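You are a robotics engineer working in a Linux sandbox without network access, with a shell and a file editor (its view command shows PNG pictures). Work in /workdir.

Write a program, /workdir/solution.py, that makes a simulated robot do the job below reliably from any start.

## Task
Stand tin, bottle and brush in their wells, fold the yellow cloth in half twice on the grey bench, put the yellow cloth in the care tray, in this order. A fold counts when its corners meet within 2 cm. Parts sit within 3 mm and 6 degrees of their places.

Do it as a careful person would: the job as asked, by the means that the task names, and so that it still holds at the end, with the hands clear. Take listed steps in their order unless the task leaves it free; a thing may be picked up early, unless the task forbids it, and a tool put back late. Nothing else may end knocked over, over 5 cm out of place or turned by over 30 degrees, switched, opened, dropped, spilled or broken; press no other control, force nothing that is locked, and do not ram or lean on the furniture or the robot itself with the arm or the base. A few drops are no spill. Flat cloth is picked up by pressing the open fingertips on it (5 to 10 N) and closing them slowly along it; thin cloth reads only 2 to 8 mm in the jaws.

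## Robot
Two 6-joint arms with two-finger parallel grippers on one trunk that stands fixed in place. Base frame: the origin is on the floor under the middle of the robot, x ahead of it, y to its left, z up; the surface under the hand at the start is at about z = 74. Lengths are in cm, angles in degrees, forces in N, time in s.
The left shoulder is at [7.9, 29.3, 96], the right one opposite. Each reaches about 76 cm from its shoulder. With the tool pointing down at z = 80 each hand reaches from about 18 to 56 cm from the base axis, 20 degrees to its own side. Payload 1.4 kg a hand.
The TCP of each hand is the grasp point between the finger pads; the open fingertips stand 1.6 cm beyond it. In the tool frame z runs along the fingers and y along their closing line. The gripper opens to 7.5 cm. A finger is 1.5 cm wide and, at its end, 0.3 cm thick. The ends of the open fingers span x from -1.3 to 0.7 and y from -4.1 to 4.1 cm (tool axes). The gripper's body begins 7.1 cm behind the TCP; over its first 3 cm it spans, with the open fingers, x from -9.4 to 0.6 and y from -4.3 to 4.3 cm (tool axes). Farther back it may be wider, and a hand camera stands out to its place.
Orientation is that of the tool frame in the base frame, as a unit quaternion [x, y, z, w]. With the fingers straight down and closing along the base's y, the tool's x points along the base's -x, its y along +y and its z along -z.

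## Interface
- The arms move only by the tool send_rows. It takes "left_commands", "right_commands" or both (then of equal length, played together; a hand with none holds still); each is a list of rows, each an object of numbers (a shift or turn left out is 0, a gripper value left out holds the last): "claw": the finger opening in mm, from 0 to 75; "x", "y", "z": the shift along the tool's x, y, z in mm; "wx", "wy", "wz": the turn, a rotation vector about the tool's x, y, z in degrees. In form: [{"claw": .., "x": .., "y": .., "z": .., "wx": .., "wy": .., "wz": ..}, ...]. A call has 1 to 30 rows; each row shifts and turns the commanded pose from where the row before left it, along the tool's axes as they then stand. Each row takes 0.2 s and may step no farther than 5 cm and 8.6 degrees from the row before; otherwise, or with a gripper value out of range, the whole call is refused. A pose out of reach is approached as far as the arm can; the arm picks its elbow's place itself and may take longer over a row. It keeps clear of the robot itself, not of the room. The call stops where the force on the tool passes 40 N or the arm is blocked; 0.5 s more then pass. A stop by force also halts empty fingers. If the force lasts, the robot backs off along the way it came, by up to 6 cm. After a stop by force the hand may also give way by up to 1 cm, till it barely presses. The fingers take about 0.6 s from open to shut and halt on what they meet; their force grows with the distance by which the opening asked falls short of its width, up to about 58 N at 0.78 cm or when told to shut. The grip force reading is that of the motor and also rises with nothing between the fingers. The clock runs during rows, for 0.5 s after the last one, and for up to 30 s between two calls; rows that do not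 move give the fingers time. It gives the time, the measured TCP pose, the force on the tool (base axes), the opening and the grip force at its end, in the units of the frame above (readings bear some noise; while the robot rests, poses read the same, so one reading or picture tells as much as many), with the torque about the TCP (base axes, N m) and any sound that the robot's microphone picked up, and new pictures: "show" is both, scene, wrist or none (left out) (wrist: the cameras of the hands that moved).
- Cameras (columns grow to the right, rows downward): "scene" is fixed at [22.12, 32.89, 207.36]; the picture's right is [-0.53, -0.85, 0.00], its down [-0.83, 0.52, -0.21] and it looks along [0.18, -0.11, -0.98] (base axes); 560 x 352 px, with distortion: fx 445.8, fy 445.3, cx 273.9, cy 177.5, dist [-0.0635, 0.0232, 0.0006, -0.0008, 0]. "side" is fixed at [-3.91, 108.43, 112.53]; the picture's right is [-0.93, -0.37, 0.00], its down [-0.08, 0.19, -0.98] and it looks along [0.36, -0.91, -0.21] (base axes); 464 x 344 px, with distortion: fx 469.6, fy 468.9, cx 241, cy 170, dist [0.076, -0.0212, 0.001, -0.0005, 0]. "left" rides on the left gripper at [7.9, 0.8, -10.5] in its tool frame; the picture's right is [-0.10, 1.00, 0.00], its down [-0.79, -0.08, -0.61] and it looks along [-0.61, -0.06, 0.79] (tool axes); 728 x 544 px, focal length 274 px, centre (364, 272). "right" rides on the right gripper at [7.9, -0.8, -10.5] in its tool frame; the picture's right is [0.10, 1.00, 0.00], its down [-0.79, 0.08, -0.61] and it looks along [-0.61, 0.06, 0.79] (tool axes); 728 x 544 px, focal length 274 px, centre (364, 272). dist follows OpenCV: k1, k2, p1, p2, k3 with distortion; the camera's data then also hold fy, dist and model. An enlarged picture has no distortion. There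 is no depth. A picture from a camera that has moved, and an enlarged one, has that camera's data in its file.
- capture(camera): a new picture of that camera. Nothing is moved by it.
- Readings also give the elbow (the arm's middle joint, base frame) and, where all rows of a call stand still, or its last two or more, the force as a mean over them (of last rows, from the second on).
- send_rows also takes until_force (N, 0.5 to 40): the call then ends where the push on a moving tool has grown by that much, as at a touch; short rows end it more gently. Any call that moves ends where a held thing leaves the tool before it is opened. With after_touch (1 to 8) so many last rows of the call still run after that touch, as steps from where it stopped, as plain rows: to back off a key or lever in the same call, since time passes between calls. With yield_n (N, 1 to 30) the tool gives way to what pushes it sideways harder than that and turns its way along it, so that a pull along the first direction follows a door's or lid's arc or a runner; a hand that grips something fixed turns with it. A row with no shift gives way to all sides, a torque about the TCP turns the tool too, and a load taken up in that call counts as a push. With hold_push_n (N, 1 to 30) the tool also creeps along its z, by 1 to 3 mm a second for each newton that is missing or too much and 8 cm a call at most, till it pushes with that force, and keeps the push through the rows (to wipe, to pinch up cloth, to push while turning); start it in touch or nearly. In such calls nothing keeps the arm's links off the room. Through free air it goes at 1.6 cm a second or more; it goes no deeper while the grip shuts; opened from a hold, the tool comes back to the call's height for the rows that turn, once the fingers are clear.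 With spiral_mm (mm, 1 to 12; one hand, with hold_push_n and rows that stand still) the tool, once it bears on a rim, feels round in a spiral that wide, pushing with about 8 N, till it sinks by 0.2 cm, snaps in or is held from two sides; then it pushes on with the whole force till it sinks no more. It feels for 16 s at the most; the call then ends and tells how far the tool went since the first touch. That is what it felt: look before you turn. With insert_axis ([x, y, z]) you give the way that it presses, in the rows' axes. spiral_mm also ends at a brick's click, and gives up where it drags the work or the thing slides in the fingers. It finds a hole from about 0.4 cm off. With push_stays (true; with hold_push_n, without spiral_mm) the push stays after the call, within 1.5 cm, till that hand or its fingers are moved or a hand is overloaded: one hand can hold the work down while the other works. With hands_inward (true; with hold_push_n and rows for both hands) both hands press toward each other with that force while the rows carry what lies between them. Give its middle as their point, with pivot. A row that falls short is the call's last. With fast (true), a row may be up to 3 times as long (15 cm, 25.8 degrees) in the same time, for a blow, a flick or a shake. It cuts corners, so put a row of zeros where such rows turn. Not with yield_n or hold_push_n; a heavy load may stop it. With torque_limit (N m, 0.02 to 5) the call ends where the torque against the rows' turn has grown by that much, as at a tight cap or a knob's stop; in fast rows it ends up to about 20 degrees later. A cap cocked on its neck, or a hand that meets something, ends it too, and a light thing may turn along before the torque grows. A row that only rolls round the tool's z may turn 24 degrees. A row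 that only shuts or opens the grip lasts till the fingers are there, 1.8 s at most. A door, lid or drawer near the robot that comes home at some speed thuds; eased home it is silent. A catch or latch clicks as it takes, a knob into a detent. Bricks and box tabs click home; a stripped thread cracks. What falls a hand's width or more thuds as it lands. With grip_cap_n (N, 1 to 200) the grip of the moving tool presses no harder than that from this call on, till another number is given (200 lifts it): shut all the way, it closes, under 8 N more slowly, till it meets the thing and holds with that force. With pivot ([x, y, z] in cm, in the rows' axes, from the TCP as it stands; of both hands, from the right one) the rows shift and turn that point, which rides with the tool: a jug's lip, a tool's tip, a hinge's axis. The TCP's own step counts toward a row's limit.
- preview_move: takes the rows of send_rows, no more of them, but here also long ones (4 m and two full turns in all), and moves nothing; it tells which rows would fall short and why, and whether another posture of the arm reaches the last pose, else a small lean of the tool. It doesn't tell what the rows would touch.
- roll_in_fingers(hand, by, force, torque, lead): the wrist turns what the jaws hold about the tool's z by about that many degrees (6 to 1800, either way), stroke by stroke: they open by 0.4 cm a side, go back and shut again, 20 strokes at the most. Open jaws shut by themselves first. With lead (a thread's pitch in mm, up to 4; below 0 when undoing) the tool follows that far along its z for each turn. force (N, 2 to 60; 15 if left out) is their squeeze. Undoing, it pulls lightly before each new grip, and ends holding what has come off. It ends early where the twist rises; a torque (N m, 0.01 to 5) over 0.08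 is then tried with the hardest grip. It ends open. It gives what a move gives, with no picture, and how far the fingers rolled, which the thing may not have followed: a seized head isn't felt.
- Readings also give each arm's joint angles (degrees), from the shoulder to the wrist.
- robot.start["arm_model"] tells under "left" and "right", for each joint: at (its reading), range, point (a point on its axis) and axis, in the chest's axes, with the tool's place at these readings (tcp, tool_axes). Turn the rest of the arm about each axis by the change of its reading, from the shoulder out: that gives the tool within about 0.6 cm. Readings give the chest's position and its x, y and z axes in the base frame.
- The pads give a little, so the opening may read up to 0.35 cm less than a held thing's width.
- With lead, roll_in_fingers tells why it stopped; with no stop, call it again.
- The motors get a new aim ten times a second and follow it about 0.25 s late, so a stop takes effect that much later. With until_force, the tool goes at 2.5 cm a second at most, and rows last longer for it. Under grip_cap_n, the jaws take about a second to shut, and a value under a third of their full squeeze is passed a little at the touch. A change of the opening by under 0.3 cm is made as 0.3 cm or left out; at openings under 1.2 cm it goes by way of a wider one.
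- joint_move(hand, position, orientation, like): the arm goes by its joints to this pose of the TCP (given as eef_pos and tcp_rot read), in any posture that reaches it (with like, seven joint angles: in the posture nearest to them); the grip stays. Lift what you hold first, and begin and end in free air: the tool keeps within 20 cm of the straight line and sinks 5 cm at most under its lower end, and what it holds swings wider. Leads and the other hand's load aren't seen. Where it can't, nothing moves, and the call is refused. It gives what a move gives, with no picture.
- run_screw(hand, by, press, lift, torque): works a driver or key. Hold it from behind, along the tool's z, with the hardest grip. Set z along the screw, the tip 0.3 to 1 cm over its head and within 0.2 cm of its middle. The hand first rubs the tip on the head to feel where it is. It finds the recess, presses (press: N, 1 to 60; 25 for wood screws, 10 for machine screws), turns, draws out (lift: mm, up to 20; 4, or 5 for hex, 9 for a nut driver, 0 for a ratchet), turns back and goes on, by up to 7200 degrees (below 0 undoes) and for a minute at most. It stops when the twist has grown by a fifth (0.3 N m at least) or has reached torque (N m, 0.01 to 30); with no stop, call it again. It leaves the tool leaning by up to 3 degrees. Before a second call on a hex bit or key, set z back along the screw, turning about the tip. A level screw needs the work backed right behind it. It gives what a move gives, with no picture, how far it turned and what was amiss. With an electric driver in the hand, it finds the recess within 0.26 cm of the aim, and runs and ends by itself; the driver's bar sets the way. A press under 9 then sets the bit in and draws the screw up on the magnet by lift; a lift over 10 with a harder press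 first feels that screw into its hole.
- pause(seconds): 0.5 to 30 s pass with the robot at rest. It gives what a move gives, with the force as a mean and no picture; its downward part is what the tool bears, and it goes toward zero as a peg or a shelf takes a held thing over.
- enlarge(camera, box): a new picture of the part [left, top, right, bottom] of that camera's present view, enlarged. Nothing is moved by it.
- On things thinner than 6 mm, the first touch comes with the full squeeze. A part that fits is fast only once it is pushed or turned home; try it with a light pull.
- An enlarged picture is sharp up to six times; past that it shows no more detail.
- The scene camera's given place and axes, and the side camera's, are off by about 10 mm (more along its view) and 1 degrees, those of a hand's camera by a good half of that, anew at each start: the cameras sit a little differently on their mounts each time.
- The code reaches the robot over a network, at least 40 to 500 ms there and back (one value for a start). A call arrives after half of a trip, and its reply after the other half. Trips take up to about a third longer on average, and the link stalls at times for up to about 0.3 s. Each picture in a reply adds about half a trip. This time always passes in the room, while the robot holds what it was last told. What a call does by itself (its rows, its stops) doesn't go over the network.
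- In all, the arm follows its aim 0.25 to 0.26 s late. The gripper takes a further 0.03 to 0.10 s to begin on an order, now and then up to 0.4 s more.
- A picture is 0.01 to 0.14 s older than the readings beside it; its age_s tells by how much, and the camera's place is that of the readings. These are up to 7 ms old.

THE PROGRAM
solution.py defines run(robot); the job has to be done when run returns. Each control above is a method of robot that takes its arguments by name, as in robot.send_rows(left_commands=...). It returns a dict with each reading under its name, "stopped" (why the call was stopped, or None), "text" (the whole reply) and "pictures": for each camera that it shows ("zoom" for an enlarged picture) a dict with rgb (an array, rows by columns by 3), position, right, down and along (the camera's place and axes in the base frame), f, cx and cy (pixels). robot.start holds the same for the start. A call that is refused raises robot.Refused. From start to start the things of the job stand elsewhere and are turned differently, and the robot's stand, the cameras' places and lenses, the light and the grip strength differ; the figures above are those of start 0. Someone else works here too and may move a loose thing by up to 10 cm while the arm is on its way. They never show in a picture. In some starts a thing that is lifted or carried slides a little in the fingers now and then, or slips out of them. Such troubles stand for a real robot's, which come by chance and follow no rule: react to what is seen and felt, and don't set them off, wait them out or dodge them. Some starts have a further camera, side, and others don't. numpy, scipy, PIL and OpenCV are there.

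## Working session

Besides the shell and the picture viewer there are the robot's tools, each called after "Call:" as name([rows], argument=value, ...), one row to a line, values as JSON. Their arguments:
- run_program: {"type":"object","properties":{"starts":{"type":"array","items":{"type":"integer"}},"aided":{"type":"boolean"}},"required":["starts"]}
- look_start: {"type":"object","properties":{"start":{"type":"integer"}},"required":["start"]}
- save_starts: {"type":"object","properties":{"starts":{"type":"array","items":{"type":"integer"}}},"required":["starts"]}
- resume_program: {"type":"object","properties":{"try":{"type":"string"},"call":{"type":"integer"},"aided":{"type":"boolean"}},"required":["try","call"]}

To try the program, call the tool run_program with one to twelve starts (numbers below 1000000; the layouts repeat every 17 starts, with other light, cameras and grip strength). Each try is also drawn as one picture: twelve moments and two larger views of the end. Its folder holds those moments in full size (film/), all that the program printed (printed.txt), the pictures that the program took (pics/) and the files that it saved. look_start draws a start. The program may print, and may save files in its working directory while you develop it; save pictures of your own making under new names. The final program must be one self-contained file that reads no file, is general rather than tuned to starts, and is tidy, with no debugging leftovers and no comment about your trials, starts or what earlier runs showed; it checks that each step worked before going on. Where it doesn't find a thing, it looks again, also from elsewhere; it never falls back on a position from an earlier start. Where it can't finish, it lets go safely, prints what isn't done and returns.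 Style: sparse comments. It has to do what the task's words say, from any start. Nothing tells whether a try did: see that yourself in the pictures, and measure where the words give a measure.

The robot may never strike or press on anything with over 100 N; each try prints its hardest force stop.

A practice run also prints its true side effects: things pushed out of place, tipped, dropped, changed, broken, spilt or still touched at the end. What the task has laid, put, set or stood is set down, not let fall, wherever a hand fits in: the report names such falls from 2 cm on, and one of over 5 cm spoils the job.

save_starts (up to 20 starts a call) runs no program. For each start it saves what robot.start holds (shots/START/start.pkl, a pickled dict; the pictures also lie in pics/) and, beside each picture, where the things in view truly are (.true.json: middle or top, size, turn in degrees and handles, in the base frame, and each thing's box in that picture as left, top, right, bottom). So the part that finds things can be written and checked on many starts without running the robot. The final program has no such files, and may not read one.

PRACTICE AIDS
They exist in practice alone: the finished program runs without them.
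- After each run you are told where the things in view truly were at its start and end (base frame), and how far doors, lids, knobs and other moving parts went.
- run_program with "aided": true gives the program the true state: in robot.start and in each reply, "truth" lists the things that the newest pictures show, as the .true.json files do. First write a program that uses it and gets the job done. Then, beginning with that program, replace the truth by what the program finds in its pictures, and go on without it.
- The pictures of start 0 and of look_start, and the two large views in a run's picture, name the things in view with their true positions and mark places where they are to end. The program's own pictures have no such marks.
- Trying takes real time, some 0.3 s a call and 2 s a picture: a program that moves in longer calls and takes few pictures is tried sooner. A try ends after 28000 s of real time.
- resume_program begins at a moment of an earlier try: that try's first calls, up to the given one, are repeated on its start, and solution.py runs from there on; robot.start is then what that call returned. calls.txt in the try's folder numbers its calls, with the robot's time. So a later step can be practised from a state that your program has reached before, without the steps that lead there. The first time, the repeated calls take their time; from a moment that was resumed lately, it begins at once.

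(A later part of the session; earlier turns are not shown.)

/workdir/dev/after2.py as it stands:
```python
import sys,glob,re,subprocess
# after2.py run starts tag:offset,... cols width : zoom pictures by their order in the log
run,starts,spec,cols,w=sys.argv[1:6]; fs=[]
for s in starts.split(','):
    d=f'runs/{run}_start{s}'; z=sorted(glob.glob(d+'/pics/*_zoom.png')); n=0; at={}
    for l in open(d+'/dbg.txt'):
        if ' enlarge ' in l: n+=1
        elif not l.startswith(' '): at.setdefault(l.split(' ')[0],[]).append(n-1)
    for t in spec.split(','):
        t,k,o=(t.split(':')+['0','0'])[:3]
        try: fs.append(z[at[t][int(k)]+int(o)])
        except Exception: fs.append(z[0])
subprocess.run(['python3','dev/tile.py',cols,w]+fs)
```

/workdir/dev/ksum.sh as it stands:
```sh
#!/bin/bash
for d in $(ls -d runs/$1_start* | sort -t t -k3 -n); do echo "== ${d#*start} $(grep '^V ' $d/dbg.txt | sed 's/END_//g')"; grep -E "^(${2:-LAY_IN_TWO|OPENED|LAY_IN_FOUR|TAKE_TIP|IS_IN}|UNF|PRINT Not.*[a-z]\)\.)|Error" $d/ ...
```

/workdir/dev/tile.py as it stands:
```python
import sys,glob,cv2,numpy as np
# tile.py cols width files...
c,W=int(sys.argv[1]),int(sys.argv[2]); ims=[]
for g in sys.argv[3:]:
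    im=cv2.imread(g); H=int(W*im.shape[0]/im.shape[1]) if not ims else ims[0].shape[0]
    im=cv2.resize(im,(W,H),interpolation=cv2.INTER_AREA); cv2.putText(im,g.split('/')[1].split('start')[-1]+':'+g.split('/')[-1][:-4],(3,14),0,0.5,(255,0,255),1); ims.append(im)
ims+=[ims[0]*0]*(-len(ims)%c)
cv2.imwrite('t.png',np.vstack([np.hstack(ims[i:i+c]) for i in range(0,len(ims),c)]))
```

Call:
run_program(starts=[0,1,2,3,4,5,6,7,9,12,14,16], aided=true)

```text
start 0: the program ran to its end; ended at 354 s after 279 calls; force stops 0; side effects: none; picture: runs/068_start0/film.png
truly, at the start (base frame, cm): green wax tin middle [28.4, 0.7, 75.2], turned -108.0 degrees; wooden polishing brush middle [29.3, -17.4, 75.4], turned 47.0 degrees; leather cream bottle middle [30.2, -25.4, 77.4], turned -87.0 degrees; yellow cloth middle [41.6, 27.6, 74.1], its own corners [[28.5, 45.5, 74.1], [23.9, 15.6, 74.1], [53.9, 10.4, 74.1], [58.4, 40.3, 74.1]], 100% lying open; grey bench top [63.8, 0.3, 74.0], turned -90.0 degrees; care tray top [47.5, -7.0, 74.6], turned -90.0 degrees; wooden care tray middle [47.5, -14.2, 75.2], turned -90.0 degrees
truly, at the end (base frame, cm): green wax tin middle [28.4, 0.7, 75.2], turned -108.0 degrees; wooden polishing brush middle [29.3, -17.4, 75.4], turned 47.0 degrees; leather cream bottle middle [30.2, -25.4, 77.4], turned -87.0 degrees; yellow cloth middle [49.1, -6.2, 75.2], its own corners [[40.6, 0.2, 74.8], [41.7, 0.4, 75.6], [41.4, -1.5, 76.3], [41.0, -0.1, 74.7]], 26% lying open; grey bench top [63.8, 0.3, 74.0], turned -90.0 degrees; care tray top [47.5, -7.0, 74.6], turned -90.0 degrees; wooden care tray middle [47.5, -14.2, 75.2], turned -90.0 degrees

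start 1: the program ran to its end; ended at 354 s after 264 calls; force stops 0; side effects: none; picture: runs/068_start1/film.png
truly, at the start (base frame, cm): green wax tin middle [38.7, -9.0, 75.2], turned -86.0 degrees; wooden polishing brush middle [40.3, -30.0, 75.4], turned 2.0 degrees; leather cream bottle middle [38.3, -39.3, 77.4], turned -66.0 degrees; yellow cloth middle [53.2, 15.3, 74.1], its own corners [[37.3, 30.7, 74.1], [37.8, 0.5, 74.1], [68.2, 0.4, 74.1], [67.6, 30.7, 74.1]], 100% lying open; grey bench top [73.7, -9.7, 74.0], turned -90.0 degrees; care tray top [57.5, -17.0, 74.6], turned -90.0 degrees; wooden care tray middle [57.5, -24.2, 75.2], turned -90.0 degrees
truly, at the end (base frame, cm): green wax tin middle [38.7, -9.0, 75.2], turned -86.0 degrees; wooden polishing brush middle [40.3, -30.0, 75.4], turned 2.0 degrees; leather cream bottle middle [38.3, -39.3, 77.4], turned -66.0 degrees; yellow cloth middle [58.4, -15.9, 75.1], its own corners [[52.3, -7.5, 74.9], [52.1, -8.0, 75.9], [51.6, -9.6, 76.0], [53.0, -7.3, 74.7]], 26% lying open; grey bench top [73.7, -9.7, 74.0], turned -90.0 degrees; care tray top [57.5, -17.0, 74.6], turned -90.0 degrees; glue brush middle [14.2, 70.6, 76.3], turned -170.0 degrees; white charger middle [27.7, 81.8, 86.6], turned -90.0 degrees; crusted glue pot middle [-8.1, 79.6, 81.3], turned 180.0 degrees; glue-caked board middle [-8.3, 79.6, 77.0], turned -179.0 degrees; wooden care tray middle [57.5, -24.2, 75.2], turned -90.0 degrees

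start 2: the program ran to its end; ended at 391 s after 263 calls; force stops 0; side effects: none; picture: runs/068_start2/film.png
truly, at the start (base frame, cm): green wax tin middle [35.9, -5.9, 75.2], turned -87.0 degrees; wooden polishing brush middle [34.9, -18.1, 75.4], turned 150.0 degrees; leather cream bottle middle [33.8, -34.1, 77.4], turned -108.0 degrees; yellow cloth middle [53.1, 21.5, 74.1], its own corners [[38.0, 37.8, 74.1], [36.9, 7.5, 74.1], [67.3, 5.8, 74.1], [68.4, 36.1, 74.1]], 100% lying open; grey bench top [68.7, -4.7, 74.0], turned -90.0 degrees; care tray top [52.5, -12.0, 74.6], turned -90.0 degrees; wooden care tray middle [52.5, -19.2, 75.2], turned -90.0 degrees
truly, at the end (base frame, cm): green wax tin middle [35.9, -5.9, 75.2], turned -87.0 degrees; wooden polishing brush middle [34.9, -18.1, 75.4], turned 150.0 degrees; leather cream bottle middle [33.8, -34.1, 77.4], turned -108.0 degrees; yellow cloth middle [54.0, -11.9, 75.2], its own corners [[48.2, -1.5, 76.7], [49.3, -5.4, 75.2], [49.6, -6.6, 75.2], [48.4, -1.9, 76.3]], 30% lying open; grey bench top [68.7, -4.7, 74.0], turned -90.0 degrees; care tray top [52.5, -12.0, 74.6], turned -90.0 degrees; glue brush middle [9.2, 75.6, 76.3], turned -170.0 degrees; white charger middle [22.7, 86.8, 86.6], turned -90.0 degrees; wooden care tray middle [52.5, -19.2, 75.2], turned -90.0 degrees
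truly, parts that move: brown mailer right front ear turns from 90 (shut) to 0 (open) degrees: -0 at the start, -0 to -0 on the way, -0 at the end; brown mailer front wall turns from 90 (shut) to 0 (open) degrees: 0 at the start, 0 to 0 on the way, 0 at the end; brown mailer right outer wall turns from 90 (shut) to 0 (open) degrees: -0 at the start, -0 to -0 on the way, -0 at the end; brown mailer right inner wall turns from 90 (shut) to 0 (open) degrees: 0 at the start, 0 to 0 on the way, 0 at the end

start 3: the program ran to its end; ended at 416 s after 288 calls; force stops 0; side effects: none; picture: runs/068_start3/film.png
truly, at the start (base frame, cm): green wax tin middle [37.1, -15.5, 75.2], turned -101.0 degrees; wooden polishing brush middle [39.1, -28.6, 75.4], turned -126.0 degrees; leather cream bottle middle [42.6, -36.1, 77.4], turned -73.0 degrees; yellow cloth middle [54.0, 18.8, 74.1], its own corners [[37.0, 33.1, 74.1], [39.7, 2.9, 74.1], [70.0, 5.0, 74.1], [67.3, 35.2, 74.1]], 100% lying open; grey bench top [73.7, -9.7, 74.0], turned -90.0 degrees; care tray top [57.5, -17.0, 74.6], turned -90.0 degrees; wooden care tray middle [57.5, -24.2, 75.2], turned -90.0 degrees
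truly, at the end (base frame, cm): green wax tin middle [37.1, -15.5, 75.2], turned -101.0 degrees; wooden polishing brush middle [39.1, -28.6, 75.4], turned -126.0 degrees; leather cream bottle middle [42.6, -36.1, 77.4], turned -73.0 degrees; yellow cloth middle [58.6, -18.4, 75.3], its own corners [[48.5, -14.8, 74.9], [52.1, -11.1, 74.7], [53.5, -11.7, 76.0], [48.7, -15.0, 74.7]], 28% lying open; grey bench top [73.7, -9.7, 74.0], turned -90.0 degrees; care tray top [57.5, -17.0, 74.6], turned -90.0 degrees; glue brush middle [14.2, 70.6, 76.3], turned -170.0 degrees; white charger middle [27.7, 81.8, 86.6], turned -90.0 degrees; crusted glue pot middle [-8.1, 79.6, 81.3], turned 180.0 degrees; glue-caked board middle [-8.3, 79.6, 77.0], turned -179.0 degrees; wooden care tray middle [57.5, -24.2, 75.2], turned -90.0 degrees

start 4: the program ran to its end; ended at 430 s after 282 calls; force stops 0; side effects: none; picture: runs/068_start4/film.png
truly, at the start (base frame, cm): green wax tin middle [39.8, -11.7, 75.2], turned -80.0 degrees; wooden polishing brush middle [40.3, -25.4, 75.4], turned -136.0 degrees; leather cream bottle middle [42.4, -36.7, 77.4], turned -73.0 degrees; yellow cloth middle [53.2, 19.4, 74.1], its own corners [[37.5, 35.1, 74.1], [37.6, 4.8, 74.1], [67.9, 4.3, 74.1], [67.9, 34.5, 74.1]], 100% lying open; grey bench top [73.7, -9.7, 74.0], turned -90.0 degrees; care tray top [57.5, -17.0, 74.6], turned -90.0 degrees; wooden care tray middle [57.5, -24.2, 75.2], turned -90.0 degrees
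truly, at the end (base frame, cm): green wax tin middle [35.8, -15.5, 75.2], turned -85.0 degrees; wooden polishing brush middle [40.3, -25.4, 75.4], turned -136.0 degrees; leather cream bottle middle [42.4, -36.7, 77.4], turned -73.0 degrees; yellow cloth middle [58.6, -15.4, 75.1], its own corners [[52.3, -6.9, 74.9], [52.6, -7.5, 76.2], [52.5, -9.0, 76.2], [52.2, -6.9, 74.7]], 26% lying open; grey bench top [73.7, -9.7, 74.0], turned -90.0 degrees; care tray top [57.5, -17.0, 74.6], turned -90.0 degrees; glue brush middle [14.2, 70.6, 76.3], turned -170.0 degrees; white charger middle [27.7, 81.8, 86.6], turned -90.0 degrees; crusted glue pot middle [-8.1, 79.6, 81.3], turned 180.0 degrees; wooden care tray middle [57.5, -24.2, 75.2], turned -90.0 degrees; glue-caked board middle [-8.3, 79.6, 77.0], turned -179.0 degrees

start 5: the program ran to its end; ended at 329 s after 256 calls; force stops 0; side effects: none; picture: runs/068_start5/film.png
truly, at the start (base frame, cm): green wax tin middle [39.3, -16.3, 75.2], turned -105.0 degrees; wooden polishing brush middle [40.0, -29.9, 75.4], turned 47.0 degrees; leather cream bottle middle [40.9, -39.4, 77.4], turned -84.0 degrees; yellow cloth middle [54.2, 11.4, 74.1], its own corners [[38.5, 27.0, 74.1], [38.6, -3.2, 74.1], [69.0, -3.7, 74.1], [68.9, 26.6, 74.1]], 100% lying open; grey bench top [73.7, -9.7, 74.0], turned -90.0 degrees; care tray top [57.5, -17.0, 74.6], turned -90.0 degrees
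truly, at the end (base frame, cm): green wax tin middle [39.3, -16.3, 75.2], turned -105.0 degrees; wooden polishing brush middle [40.0, -29.9, 75.4], turned 47.0 degrees; leather cream bottle middle [40.9, -39.4, 77.4], turned -84.0 degrees; yellow cloth middle [56.9, -18.6, 75.0], its own corners [[47.5, -9.8, 76.6], [53.0, -12.1, 75.2], [52.1, -14.7, 75.9], [48.5, -9.3, 74.7]], 32% lying open; grey bench top [73.7, -9.7, 74.0], turned -90.0 degrees; care tray top [57.5, -17.0, 74.6], turned -90.0 degrees; glue brush middle [14.2, 70.6, 76.3], turned -170.0 degrees; white charger middle [27.7, 81.8, 86.6], turned -90.0 degrees; crusted glue pot middle [-8.1, 79.6, 81.3], turned 180.0 degrees; glue-caked board middle [-8.3, 79.6, 77.0], turned -179.0 degrees

start 6: the program ran to its end; ended at 404 s after 277 calls; force stops 0; side effects: none; picture: runs/068_start6/film.png
truly, at the start (base frame, cm): green wax tin middle [35.3, -5.2, 75.2], turned -113.0 degrees; wooden polishing brush middle [34.1, -18.5, 75.4], turned -114.0 degrees; leather cream bottle middle [36.0, -28.0, 77.4], turned -86.0 degrees; yellow cloth middle [53.0, 25.0, 74.1], its own corners [[33.6, 35.8, 74.1], [42.0, 6.7, 74.1], [71.3, 14.5, 74.1], [63.0, 43.6, 74.1]], 100% lying open; grey bench top [68.8, 0.3, 74.0], turned -90.0 degrees; care tray top [52.5, -7.0, 74.6], turned -90.0 degrees; wooden care tray middle [52.5, -14.2, 75.2], turned -90.0 degrees
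truly, at the end (base frame, cm): green wax tin middle [35.3, -5.2, 75.2], turned -113.0 degrees; wooden polishing brush middle [34.1, -18.5, 75.4], turned -114.0 degrees; leather cream bottle middle [36.0, -28.0, 77.4], turned -86.0 degrees; yellow cloth middle [53.0, -5.5, 75.1], its own corners [[46.2, 2.3, 74.8], [46.5, 2.1, 75.3], [46.5, 1.0, 76.3], [46.1, 2.2, 74.7]], 26% lying open; grey bench top [68.8, 0.3, 74.0], turned -90.0 degrees; care tray top [52.5, -7.0, 74.6], turned -90.0 degrees

start 7: the program ran to its end; ended at 405 s after 312 calls; force stops 0; side effects: none; picture: runs/068_start7/film.png
truly, at the start (base frame, cm): green wax tin middle [39.6, -16.5, 75.2], turned -90.0 degrees; wooden polishing brush middle [39.1, -28.1, 75.4], turned 129.0 degrees; leather cream bottle middle [39.2, -36.9, 77.4], turned -101.0 degrees; yellow cloth middle [55.9, 14.1, 74.1], its own corners [[36.8, 25.4, 74.1], [44.4, -3.9, 74.1], [74.0, 3.2, 74.1], [66.4, 32.5, 74.1]], 100% lying open; grey bench top [73.7, -9.7, 74.0], turned -90.0 degrees; care tray top [57.5, -17.0, 74.6], turned -90.0 degrees
truly, at the end (base frame, cm): green wax tin middle [39.6, -16.5, 75.2], turned -90.0 degrees; wooden polishing brush middle [39.1, -28.1, 75.4], turned 129.0 degrees; leather cream bottle middle [39.2, -36.9, 77.4], turned -101.0 degrees; yellow cloth middle [58.3, -16.3, 75.1], its own corners [[51.1, -9.1, 74.9], [50.6, -9.4, 75.7], [50.7, -10.4, 76.2], [51.1, -9.3, 74.7]], 26% lying open; grey bench top [73.7, -9.7, 74.0], turned -90.0 degrees; care tray top [57.5, -17.0, 74.6], turned -90.0 degrees; glue brush middle [14.2, 70.6, 76.3], turned -170.0 degrees; white charger middle [27.7, 81.8, 86.6], turned -90.0 degrees; crusted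 glue pot middle [-8.1, 79.6, 81.3], turned 180.0 degrees; glue-caked board middle [-8.3, 79.6, 77.0], turned -179.0 degrees; wooden care tray middle [57.5, -24.2, 75.2], turned -90.0 degrees

start 9: the program ran to its end; ended at 417 s after 265 calls; force stops 0; side effects: none; picture: runs/068_start9/film.png
truly, at the start (base frame, cm): green wax tin middle [27.8, -16.7, 75.2], turned -108.0 degrees; wooden polishing brush middle [30.3, -30.4, 75.4], turned 147.0 degrees; leather cream bottle middle [28.3, -40.7, 77.4], turned -88.0 degrees; yellow cloth middle [46.8, 11.5, 74.1], its own corners [[34.3, 29.8, 74.1], [28.7, 0.1, 74.1], [58.5, -6.1, 74.1], [64.0, 23.6, 74.1]], 100% lying open; grey bench top [63.7, -14.7, 74.0], turned -90.0 degrees; care tray top [47.5, -22.0, 74.6], turned -90.0 degrees; wooden care tray middle [47.5, -29.2, 75.2], turned -90.0 degrees
truly, at the end (base frame, cm): green wax tin middle [27.8, -16.7, 75.2], turned -108.0 degrees; wooden polishing brush middle [30.3, -30.4, 75.4], turned 147.0 degrees; leather cream bottle middle [28.3, -40.7, 77.4], turned -88.0 degrees; yellow cloth middle [47.6, -21.4, 75.1], its own corners [[42.6, -12.6, 74.8], [40.8, -13.0, 74.7], [40.2, -15.1, 75.5], [42.5, -13.6, 74.7]], 27% lying open; grey bench top [63.7, -14.7, 74.0], turned -90.0 degrees; care tray top [47.5, -22.0, 74.6], turned -90.0 degrees; glue brush middle [4.2, 65.6, 76.3], turned -170.0 degrees; wooden care tray middle [47.5, -29.2, 75.2], turned -90.0 degrees; crusted glue pot middle [-18.1, 74.6, 81.3], turned 180.0 degrees; thread spool middle [15.4, 93.3, 79.6], turned 180.0 degrees; glue-caked board middle [-18.3, 74.6, 77.0], turned -179.0 degrees

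start 12: the program ran to its end; ended at 360 s after 246 calls; force stops 0; side effects: none; picture: runs/068_start12/film.png
truly, at the start (base frame, cm): green wax tin middle [28.6, -11.1, 75.2], turned -91.0 degrees; wooden polishing brush middle [27.0, -20.4, 75.4], turned -164.0 degrees; leather cream bottle middle [27.4, -34.0, 77.4], turned -68.0 degrees; yellow cloth middle [40.5, 13.2, 74.1], its own corners [[24.7, 28.8, 74.1], [25.0, -1.5, 74.1], [55.3, -1.8, 74.1], [55.1, 28.5, 74.1]], 100% lying open; grey bench top [63.7, -9.7, 74.0], turned -90.0 degrees; care tray top [47.5, -17.0, 74.6], turned -90.0 degrees; wooden care tray middle [47.5, -24.2, 75.2], turned -90.0 degrees
truly, at the end (base frame, cm): green wax tin middle [28.6, -11.1, 75.2], turned -91.0 degrees; wooden polishing brush middle [27.0, -20.4, 75.4], turned -164.0 degrees; leather cream bottle middle [27.4, -34.0, 77.4], turned -68.0 degrees; yellow cloth middle [46.8, -17.3, 75.0], its own corners [[38.5, -8.0, 74.7], [40.5, -11.3, 75.7], [40.6, -14.3, 76.2], [39.4, -8.2, 74.7]], 30% lying open; grey bench top [63.7, -9.7, 74.0], turned -90.0 degrees; care tray top [47.5, -17.0, 74.6], turned -90.0 degrees; white charger middle [17.7, 81.8, 86.6], turned -90.0 degrees; wooden care tray middle [47.5, -24.2, 75.2], turned -90.0 degrees

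start 14: the program ran to its end; ended at 417 s after 247 calls; force stops 0; side effects: none; picture: runs/068_start14/film.png
truly, at the start (base frame, cm): green wax tin middle [34.4, -5.9, 75.2], turned -117.0 degrees; wooden polishing brush middle [36.1, -17.8, 75.4], turned -19.0 degrees; leather cream bottle middle [37.7, -32.2, 77.4], turned -96.0 degrees; yellow cloth middle [48.2, 19.6, 74.1], its own corners [[31.8, 34.5, 74.1], [33.3, 4.3, 74.1], [63.7, 5.2, 74.1], [62.1, 35.5, 74.1]], 100% lying open; grey bench top [68.7, -4.7, 74.0], turned -90.0 degrees; care tray top [52.5, -12.0, 74.6], turned -90.0 degrees; wooden care tray middle [52.5, -19.2, 75.2], turned -90.0 degrees
truly, at the end (base frame, cm): green wax tin middle [34.4, -5.9, 75.2], turned -117.0 degrees; wooden polishing brush middle [36.1, -17.8, 75.4], turned -19.0 degrees; leather cream bottle middle [37.7, -32.2, 77.4], turned -96.0 degrees; yellow cloth middle [53.5, -11.0, 75.1], its own corners [[48.1, -1.9, 74.8], [48.2, -2.1, 75.1], [48.0, -3.7, 76.2], [48.0, -2.3, 74.7]], 27% lying open; grey bench top [68.7, -4.7, 74.0], turned -90.0 degrees; care tray top [52.5, -12.0, 74.6], turned -90.0 degrees; glue brush middle [9.2, 75.6, 76.3], turned -170.0 degrees; white charger middle [22.7, 86.8, 86.6], turned -90.0 degrees; wooden care tray middle [52.5, -19.2, 75.2], turned -90.0 degrees

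start 16: the program ran to its end; ended at 437 s after 281 calls; force stops 0; side effects: none; picture: runs/068_start16/film.png
truly, at the start (base frame, cm): green wax tin middle [40.1, -14.1, 75.2], turned -82.0 degrees; wooden polishing brush middle [39.8, -29.2, 75.4], turned -110.0 degrees; leather cream bottle middle [41.8, -39.3, 77.4], turned -67.0 degrees; yellow cloth middle [57.4, 11.6, 74.1], its own corners [[41.8, 27.4, 74.1], [41.7, -2.9, 74.1], [72.0, -3.6, 74.1], [72.2, 26.6, 74.1]], 100% lying open; grey bench top [73.7, -14.7, 74.0], turned -90.0 degrees; care tray top [57.5, -22.0, 74.6], turned -90.0 degrees; wooden care tray middle [57.5, -29.2, 75.2], turned -90.0 degrees
truly, at the end (base frame, cm): green wax tin middle [40.1, -14.1, 75.2], turned -82.0 degrees; wooden polishing brush middle [39.8, -29.2, 75.4], turned -110.0 degrees; leather cream bottle middle [41.8, -39.3, 77.4], turned -67.0 degrees; yellow cloth middle [58.3, -20.8, 75.3], its own corners [[51.3, -12.8, 74.8], [53.1, -13.2, 76.5], [53.5, -14.3, 76.8], [51.6, -12.9, 74.7]], 25% lying open; grey bench top [73.7, -14.7, 74.0], turned -90.0 degrees; care tray top [57.5, -22.0, 74.6], turned -90.0 degrees; wooden care tray middle [57.5, -29.2, 75.2], turned -90.0 degrees
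```

```bash
cd /workdir && dev/ksum.sh 068 "PAT|TURN_STRIP|SHUT|LAID|OPENED|WIPED|SMOOTHED|TURN_STACK|IS_IN|SHORT"; python3 dev/after2.py 068 0,1,2,3,4,5,6,7,9,12,14,16 WIPED,SMOOTHED 6 330
```

```text
== 0 V FINISH=wipe WIPE=1.1 DEPTH=3.7
PAT 0.1 0.0 0.3 -0.1 0.8 0.2
TURN_STRIP L 0.3 0.0 0.3 R 0.7 0.3 0.2 dir 16 29.0 23.6
SHUT 0.79 0.41 T -0.1 1.7 1.2 B 0.0 1.6 -0.3 low T-B 0.3 -0.2 0.3
LAID LT 0.2 0.2 0.3 RT -2.1 -1.8 3.1 RB -3.5 -2.0 0.6 max 4.3
OPENED LT 0.1 0.3 0.1 RT 0.4 -0.7 1.5 RB -1.8 -1.3 2.1 max 3.2
WIPED LT 0.1 0.3 0.1 RT 0.4 -0.7 1.1 RB -1.3 -0.9 2.0 max 2.6
SHORT right hand out of reach approached as far as the arm can row 9 row 9 the arm is stretched; short by 0.5 cm and 0.0 degrees
SMOOTHED LT 0.1 0.3 0.1 RT 0.6 -0.6 0.8 RB -0.8 -0.7 1.6 max 2.0
TURN_STACK LT -0.3 0.2 0.1 RT 0.7 0.3 0.8 RB 0.3 -1.0 1.6 max 2.0
TRAY None False LT -0.4 0.3 0.1 RT 0.7 0.5 0.9 RB 0.4 -1.4 1.6 max 2.4 at -6.3 14.0 1.3
PRINT Not done put the cloth in the tray the cloth does not lie within the tray.
== 1 V FINISH=pat WIPE=1.0 DEPTH=3.7
PAT -1.1 -0.3 0.0 0.0 0.5 0.2
TURN_STRIP L -0.4 0.9 0.0 R 0.3 0.2 0.2 dir 14 35.3 10.8
SHUT 0.88 0.47 T -0.7 1.7 1.7 B -0.4 1.6 0.1 low T-B -0.1 1.0 0.0
LAID LT -0.5 1.0 0.0 RT -3.3 -0.2 3.4 RB -3.4 -0.5 1.4 max 4.7
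OPENED LT -0.5 1.1 0.0 RT -1.0 1.5 1.3 RB -2.5 0.6 2.2 max 3.4
WIPED LT -0.6 1.2 0.0 RT -1.0 1.5 1.4 RB -2.7 0.6 2.2 max 3.5
SHORT "right hand out of reach approached as far as the arm can row 7 row 7 the arm cant take that pose from this posture; short by 0.3 cm and 0.0 deg
SHORT "right hand out of reach approached as far as the arm can row 1 row 1 the arm cant take that pose from this posture; short by 1.7 cm and 2.0 deg
SHORT "right hand out of reach approached as far as the arm can row 1 row 1 the arm cant take that pose from this posture; short by 3.2 cm and 2.0 deg
SHORT "right hand out of reach approached as far as the arm can row 1 row 1 the arm cant take that pose from this posture; short by 4.3 cm and 1.0 deg
SMOOTHED LT -0.4 1.1 0.1 RT -0.7 1.1 1.1 RB -2.2 1.3 1.2 max 2.8
TURN_STACK LT -1.1 0.0 0.1 RT -1.3 -0.4 1.1 RB -1.9 -1.7 1.2 max 2.8
TRAY None LT -0.7 -0.2 0.2 RT -0.9 -0.7 1.2 RB -1.4 -2.3 1.3 max 3.0 at -5.2 16.1 1.4
== 2 V FINISH=wipe WIPE=0.5 DEPTH=3.7
PAT -0.2 0.1 0.1 -0.6 1.0 0.0
TURN_STRIP L 0.3 0.2 0.1 R 0.8 0.9 0.0 dir 14 28.7 16.3
SHUT 0.22 0.37 T -0.2 1.1 2.2 B -0.2 1.0 1.4 low T-B 0.3 0.1 0.1
LAID LT 0.3 0.4 0.2 RT -5.5 -5.1 3.6 RB -5.7 -5.3 2.9 max 8.7
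OPENED LT 0.3 0.3 0.2 RT -3.6 -3.5 2.6 RB -3.2 -4.8 2.5 max 6.7
WIPED LT 0.2 0.4 0.2 RT -1.9 -3.3 0.7 RB -1.4 -4.7 0.4 max 5.4
TURN_STACK LT -0.3 0.4 0.1 RT 1.6 -3.4 0.7 RB 2.7 -4.0 0.5 max 5.3
TRAY None False LT -0.2 0.4 0.4 RT 0.9 -3.5 -1.1 RB 1.3 -4.7 -1.1 max 5.5 at -3.6 15.3 1.9
PRINT Not done put the cloth in the tray the cloth does not lie within the tray.
== 3 V FINISH=wipe WIPE=1.1 DEPTH=4.4
PAT -0.4 0.0 0.1 -0.3 0.8 0.0
TURN_STRIP L 0.2 0.4 0.1 R 0.6 0.5 0.0 dir 14 35.7 10.5
SHUT 0.84 0.84 T -0.5 1.8 1.9 B -0.4 1.6 0.5 low T-B 0.3 0.2 0.1
LAID LT 0.2 0.4 0.1 RT -2.6 -1.3 4.0 RB -3.3 -1.4 1.7 max 5.1
OPENED LT 0.1 0.5 0.1 RT -0.5 -0.6 2.8 RB -2.7 -0.9 1.8 max 3.6
WIPED LT 0.1 0.6 0.1 RT 0.8 0.1 0.9 RB -0.4 -0.8 1.7 max 2.2
SHORT "right hand out of reach approached as far as the arm can row 5 row 5 the arm cant take that pose from this posture; short by 0.3 cm and 0.0 deg
SHORT "right hand out of reach approached as far as the arm can row 1 row 1 the arm cant take that pose from this posture; short by 1.3 cm and 1.0 deg
SHORT "right hand out of reach approached as far as the arm can row 1 row 1 the arm cant take that pose from this posture; short by 0.6 cm and 3.0 deg
SHORT "right hand out of reach approached as far as the arm can row 1 row 1 the arm cant take that pose from this posture; short by 3.7 cm and 1.0 deg
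SMOOTHED LT 0.3 0.5 0.1 RT 1.2 -0.6 0.7 RB -1.3 -1.7 2.1 max 3.4
TURN_STACK LT -0.3 0.5 0.1 RT 4.4 2.3 0.6 RB 5.6 0.8 1.6 max 6.1
TRAY None LT -0.2 0.2 0.2 RT 3.4 3.9 0.0 RB 4.8 3.3 1.3 max 6.0 at -6.8 11.0 1.1
== 4 V FINISH=pat WIPE=1.0 DEPTH=4.4
PAT -0.2 -0.1 0.1 -0.2 0.7 0.1
TURN_STRIP L 0.1 0.1 0.1 R 0.6 0.3 0.1 dir 15 31.5 12.7
SHUT 0.79 0.82 T -0.5 1.9 0.4 B -0.2 1.7 -0.2 low T-B 0.2 0.2 0.1
LAID LT 0.2 0.4 0.1 RT -3.9 -1.2 2.0 RB -3.7 -1.3 1.2 max 4.8
OPENED LT 0.1 0.4 0.1 RT -0.9 -0.0 2.0 RB -2.0 -0.5 2.3 max 3.2
WIPED LT -0.0 0.4 0.1 RT -0.8 -0.0 1.9 RB -1.4 -0.5 2.2 max 2.7
SHORT "right hand out of reach approached as far as the arm can row 7 row 7 the arm cant take that pose from this posture; short by 0.5 cm and 0.0 deg
SHORT "right hand out of reach approached as far as the arm can row 1 row 1 the arm cant take that pose from this posture; short by 1.5 cm and 1.0 deg
SHORT "right hand out of reach approached as far as the arm can row 1 row 1 the arm cant take that pose from this posture; short by 2.3 cm and 1.0 deg
SHORT "right hand out of reach approached as far as the arm can row 1 row 1 the arm cant take that pose from this posture; short by 3.6 cm and 1.0 deg
SMOOTHED LT -0.0 0.5 0.2 RT -0.3 0.2 1.4 RB -0.7 -0.2 1.6 max 1.8
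TURN_STACK LT -0.4 0.1 0.2 RT -0.3 -0.3 1.4 RB -0.3 -1.0 1.5 max 1.8
TRAY None LT 0.1 0.0 0.2 RT 0.4 -0.6 1.5 RB 0.3 -2.1 1.5 max 2.6 at -5.1 16.6 1.5
== 5 V FINISH=wipe WIPE=0.5 DEPTH=4.4
PAT -0.3 0.3 0.1 -0.2 1.0 0.1
TURN_STRIP L 0.6 0.2 0.3 R 0.8 0.5 0.1 dir 16 36.8 12.1
SHUT 0.5 0.9 T -0.2 0.0 3.2 B 0.0 1.5 0.2 low T-B 0.7 0.2 0.2
LAID LT -1.2 1.9 0.0 RT -5.0 -5.9 4.7 RB -6.7 -4.2 2.1 max 9.9
OPENED LT -1.2 1.9 0.0 RT -2.8 -5.7 3.4 RB -5.7 -4.4 2.6 max 8.5
WIPED LT -1.2 1.7 0.0 RT -1.2 -3.8 0.8 RB -4.9 -4.0 2.0 max 7.1
SMOOTHED LT -1.3 1.7 0.0 RT -1.0 -3.8 0.4 RB -3.8 -3.9 1.3 max 6.3
TURN_STACK LT -2.2 0.0 0.0 RT 1.9 -3.2 0.5 RB 0.7 -5.8 1.4 max 6.6
TRAY None LT -1.0 -0.5 1.9 RT 4.5 -2.8 0.5 RB 3.6 -5.4 1.2 max 6.8 at -7.2 12.7 1.6
== 6 V FINISH=wipe WIPE=1.1 DEPTH=3.7
PAT -0.1 -0.1 0.2 -0.3 0.8 0.1
TURN_STRIP L 0.3 -0.1 0.2 R 0.7 0.5 0.1 dir 15 30.8 20.3
SHUT 0.27 0.51 T 0.1 1.5 2.8 B 0.2 1.3 -0.0 low T-B 0.3 -0.1 0.2
LAID LT 0.2 0.1 0.2 RT -2.5 -1.4 4.2 RB -3.5 -1.5 1.6 max 5.1
OPENED LT 0.2 0.1 0.2 RT -0.9 -0.8 2.4 RB -2.3 -0.7 2.3 max 3.4
WIPED LT 0.2 0.2 0.2 RT 0.3 -0.1 0.7 RB -0.9 -0.4 1.9 max 2.1
SHORT right hand out of reach approached as far as the arm can row 9 row 9 the arm is stretched; short by 0.4 cm and 0.0 degrees
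SHORT right hand out of reach approached as far as the arm can row 1 row 1 the arm is stretched; short by 1.6 cm and 2.0 degrees
SHORT "right hand out of reach approached as far as the arm can row 1 row 1 the arm cant take that pose from this posture; short by 3.2 cm and 1.0 deg
SHORT "right hand out of reach approached as far as the arm can row 1 row 1 the arm cant take that pose from this posture; short by 3.7 cm and 1.0 deg
SMOOTHED LT 0.2 0.4 0.2 RT 0.2 0.2 0.6 RB -0.6 0.0 1.5 max 1.6
TURN_STACK LT -0.2 0.3 0.2 RT -0.1 0.2 0.7 RB -0.4 -0.8 1.6 max 1.8
TRAY None LT 0.1 0.1 0.1 RT 0.4 -0.1 0.6 RB 0.4 -1.2 1.6 max 2.0 at -6.2 16.1 1.3
== 7 V FINISH=pat WIPE=1.0 DEPTH=3.7
PAT 0.1 0.2 0.1 -0.1 0.4 0.1
TURN_STRIP L 0.2 -0.2 0.1 R 0.5 0.2 0.1 dir 16 34.0 12.9
SHUT 0.47 0.4 T -0.8 2.0 0.5 B -0.3 2.1 -0.3 low T-B 0.1 -0.1 0.1
LAID LT 0.2 0.0 0.1 RT -3.7 -0.9 2.8 RB -3.6 -0.9 1.5 max 4.8
OPENED LT 0.2 0.2 0.2 RT -0.2 0.7 1.5 RB -1.9 -0.0 2.3 max 3.0
WIPED LT 0.1 0.2 0.2 RT -0.2 0.8 1.3 RB -1.2 0.1 2.1 max 2.4
SHORT "right hand out of reach approached as far as the arm can row 7 row 7 the arm cant take that pose from this posture; short by 0.8 cm and 0.0 deg
SHORT "right hand out of reach approached as far as the arm can row 1 row 1 the arm cant take that pose from this posture; short by 1.1 cm and 0.0 deg
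SHORT "right hand out of reach approached as far as the arm can row 1 row 1 the arm cant take that pose from this posture; short by 1.0 cm and 2.0 deg
SMOOTHED LT 0.2 0.1 0.2 RT -0.0 0.6 1.1 RB -0.7 0.2 1.5 max 1.7
TURN_STACK LT -0.1 0.2 0.2 RT -0.6 0.1 1.1 RB -0.5 -0.7 1.5 max 1.7
TRAY None LT -0.0 0.2 0.2 RT -0.5 -0.1 1.0 RB -0.4 -1.1 1.5 max 1.9 at -6.6 14.6 1.4
== 9 V FINISH=wipe WIPE=0.5 DEPTH=3.7
PAT -0.0 0.3 0.1 -0.8 1.2 0.0
TURN_STRIP L 0.6 0.0 0.1 R 0.8 0.9 0.0 dir 16 29.2 10.0
SHUT 0.29 0.36 T 0.2 -1.4 1.9 B 0.2 1.3 -0.0 low T-B 0.6 -0.2 0.1
LAID LT 1.0 0.3 0.1 RT -1.0 -2.6 3.2 RB -2.6 -0.2 1.8 max 4.7
OPENED LT 0.9 0.4 0.1 RT 0.3 0.9 2.3 RB -3.2 0.8 1.0 max 4.2
WIPED LT 1.0 0.2 0.1 RT 0.9 1.8 0.0 RB -2.0 1.7 0.6 max 3.4
TURN_STACK LT 0.1 1.0 0.1 RT -1.5 1.3 0.0 RB -2.1 -1.5 0.5 max 3.4
TRAY None LT 0.1 1.0 0.1 RT -1.7 0.6 0.0 RB -2.3 -1.5 0.8 max 3.5 at -6.0 15.6 0.9
== 12 V FINISH=wipe WIPE=1.1 DEPTH=4.4
PAT -1.1 0.1 0.0 -0.4 0.9 0.2
TURN_STRIP L -0.0 1.1 0.0 R 0.6 0.6 0.2 dir 15 29.0 14.8
SHUT 0.63 0.41 T -0.3 1.1 3.7 B -0.2 1.6 0.2 low T-B 0.4 1.0 0.0
LAID LT -0.3 1.4 0.0 RT -5.6 -2.9 5.3 RB -6.7 -2.7 1.9 max 8.6
OPENED LT -0.3 1.4 0.0 RT -4.5 -2.0 3.7 RB -6.6 -2.2 1.9 max 7.5
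WIPED LT -0.6 1.4 0.0 RT -2.3 -1.2 1.1 RB -4.3 -2.6 2.0 max 5.8
SMOOTHED LT -0.5 1.4 0.0 RT -2.3 -1.2 1.0 RB -3.8 -2.3 1.5 max 5.2
TURN_STACK LT -1.5 0.1 0.0 RT -0.1 -2.7 1.0 RB 0.1 -4.6 1.5 max 5.2
TRAY None LT -0.9 0.2 0.0 RT 1.1 -3.1 1.0 RB 1.2 -6.1 1.5 max 6.8 at -7.8 13.7 1.3
== 14 V FINISH=pat WIPE=1.0 DEPTH=4.4
PAT -0.2 0.4 0.1 -0.7 1.6 0.0
TURN_STRIP L 0.9 0.4 0.1 R 1.2 1.1 0.0 dir 16 28.7 15.9
SHUT 0.28 0.67 T -0.0 1.7 2.9 B 0.1 1.4 0.2 low T-B 0.9 0.1 0.1
LAID LT 0.9 0.4 0.1 RT -2.3 -0.9 4.6 RB -3.1 -1.1 2.0 max 5.7
OPENED LT 0.8 0.5 0.1 RT -0.7 0.8 2.2 RB -3.1 -0.1 2.0 max 4.4
WIPED LT 0.7 0.7 0.1 RT -0.2 1.1 0.6 RB -1.2 0.3 1.7 max 2.5
SMOOTHED LT 0.9 0.6 0.2 RT 0.5 0.5 0.4 RB -0.6 -0.2 1.5 max 2.1
TURN_STACK LT -0.2 1.0 0.2 RT -0.2 0.6 0.4 RB -0.0 -0.7 1.5 max 2.1
TRAY None LT 0.1 0.4 0.1 RT 0.2 0.2 0.4 RB -0.0 -1.4 1.5 max 2.3 at -4.4 16.7 1.2
== 16 V FINISH=wipe WIPE=0.5 DEPTH=4.4
PAT -0.4 -0.1 0.1 -0.4 0.6 0.1
TURN_STRIP L 0.1 0.4 0.1 R 0.5 0.6 0.0 dir 15 33.7 10.6
SHUT 0.35 0.83 T 0.1 1.7 1.1 B 0.3 1.1 0.4 low T-B 0.1 0.4 0.1
LAID LT 0.1 0.4 0.1 RT -3.3 -0.9 2.9 RB -3.4 -1.5 2.2 max 4.6
OPENED LT 0.1 0.6 0.1 RT -0.9 0.6 2.1 RB -1.6 -0.4 2.0 max 2.7
WIPED LT 0.1 0.6 0.1 RT -0.7 0.7 2.0 RB -1.6 -0.1 2.1 max 2.7
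SHORT "right hand out of reach approached as far as the arm can row 8 row 8 the arm cant take that pose from this posture; short by 0.4 cm and 0.0 deg
SHORT "right hand out of reach approached as far as the arm can row 2 row 2 the arm cant take that pose from this posture; short by 0.8 cm and 0.0 deg
SHORT "right hand out of reach approached as far as the arm can row 2 row 2 the arm cant take that pose from this posture; short by 0.8 cm and 0.0 deg
SHORT "right hand out of reach approached as far as the arm can row 1 row 1 the arm cant take that pose from this posture; short by 3.0 cm and 0.0 deg
SMOOTHED LT 0.2 0.5 0.1 RT 0.6 -1.2 1.8 RB -0.8 -2.0 2.0 max 3.3
TURN_STACK LT -0.5 0.2 0.1 RT 1.2 0.4 1.8 RB 1.7 -1.3 2.0 max 3.3
TRAY None LT -0.3 0.1 0.1 RT 1.5 -0.3 1.8 RB 1.9 -1.4 2.1 max 3.3 at -5.1 15.9 1.7
```

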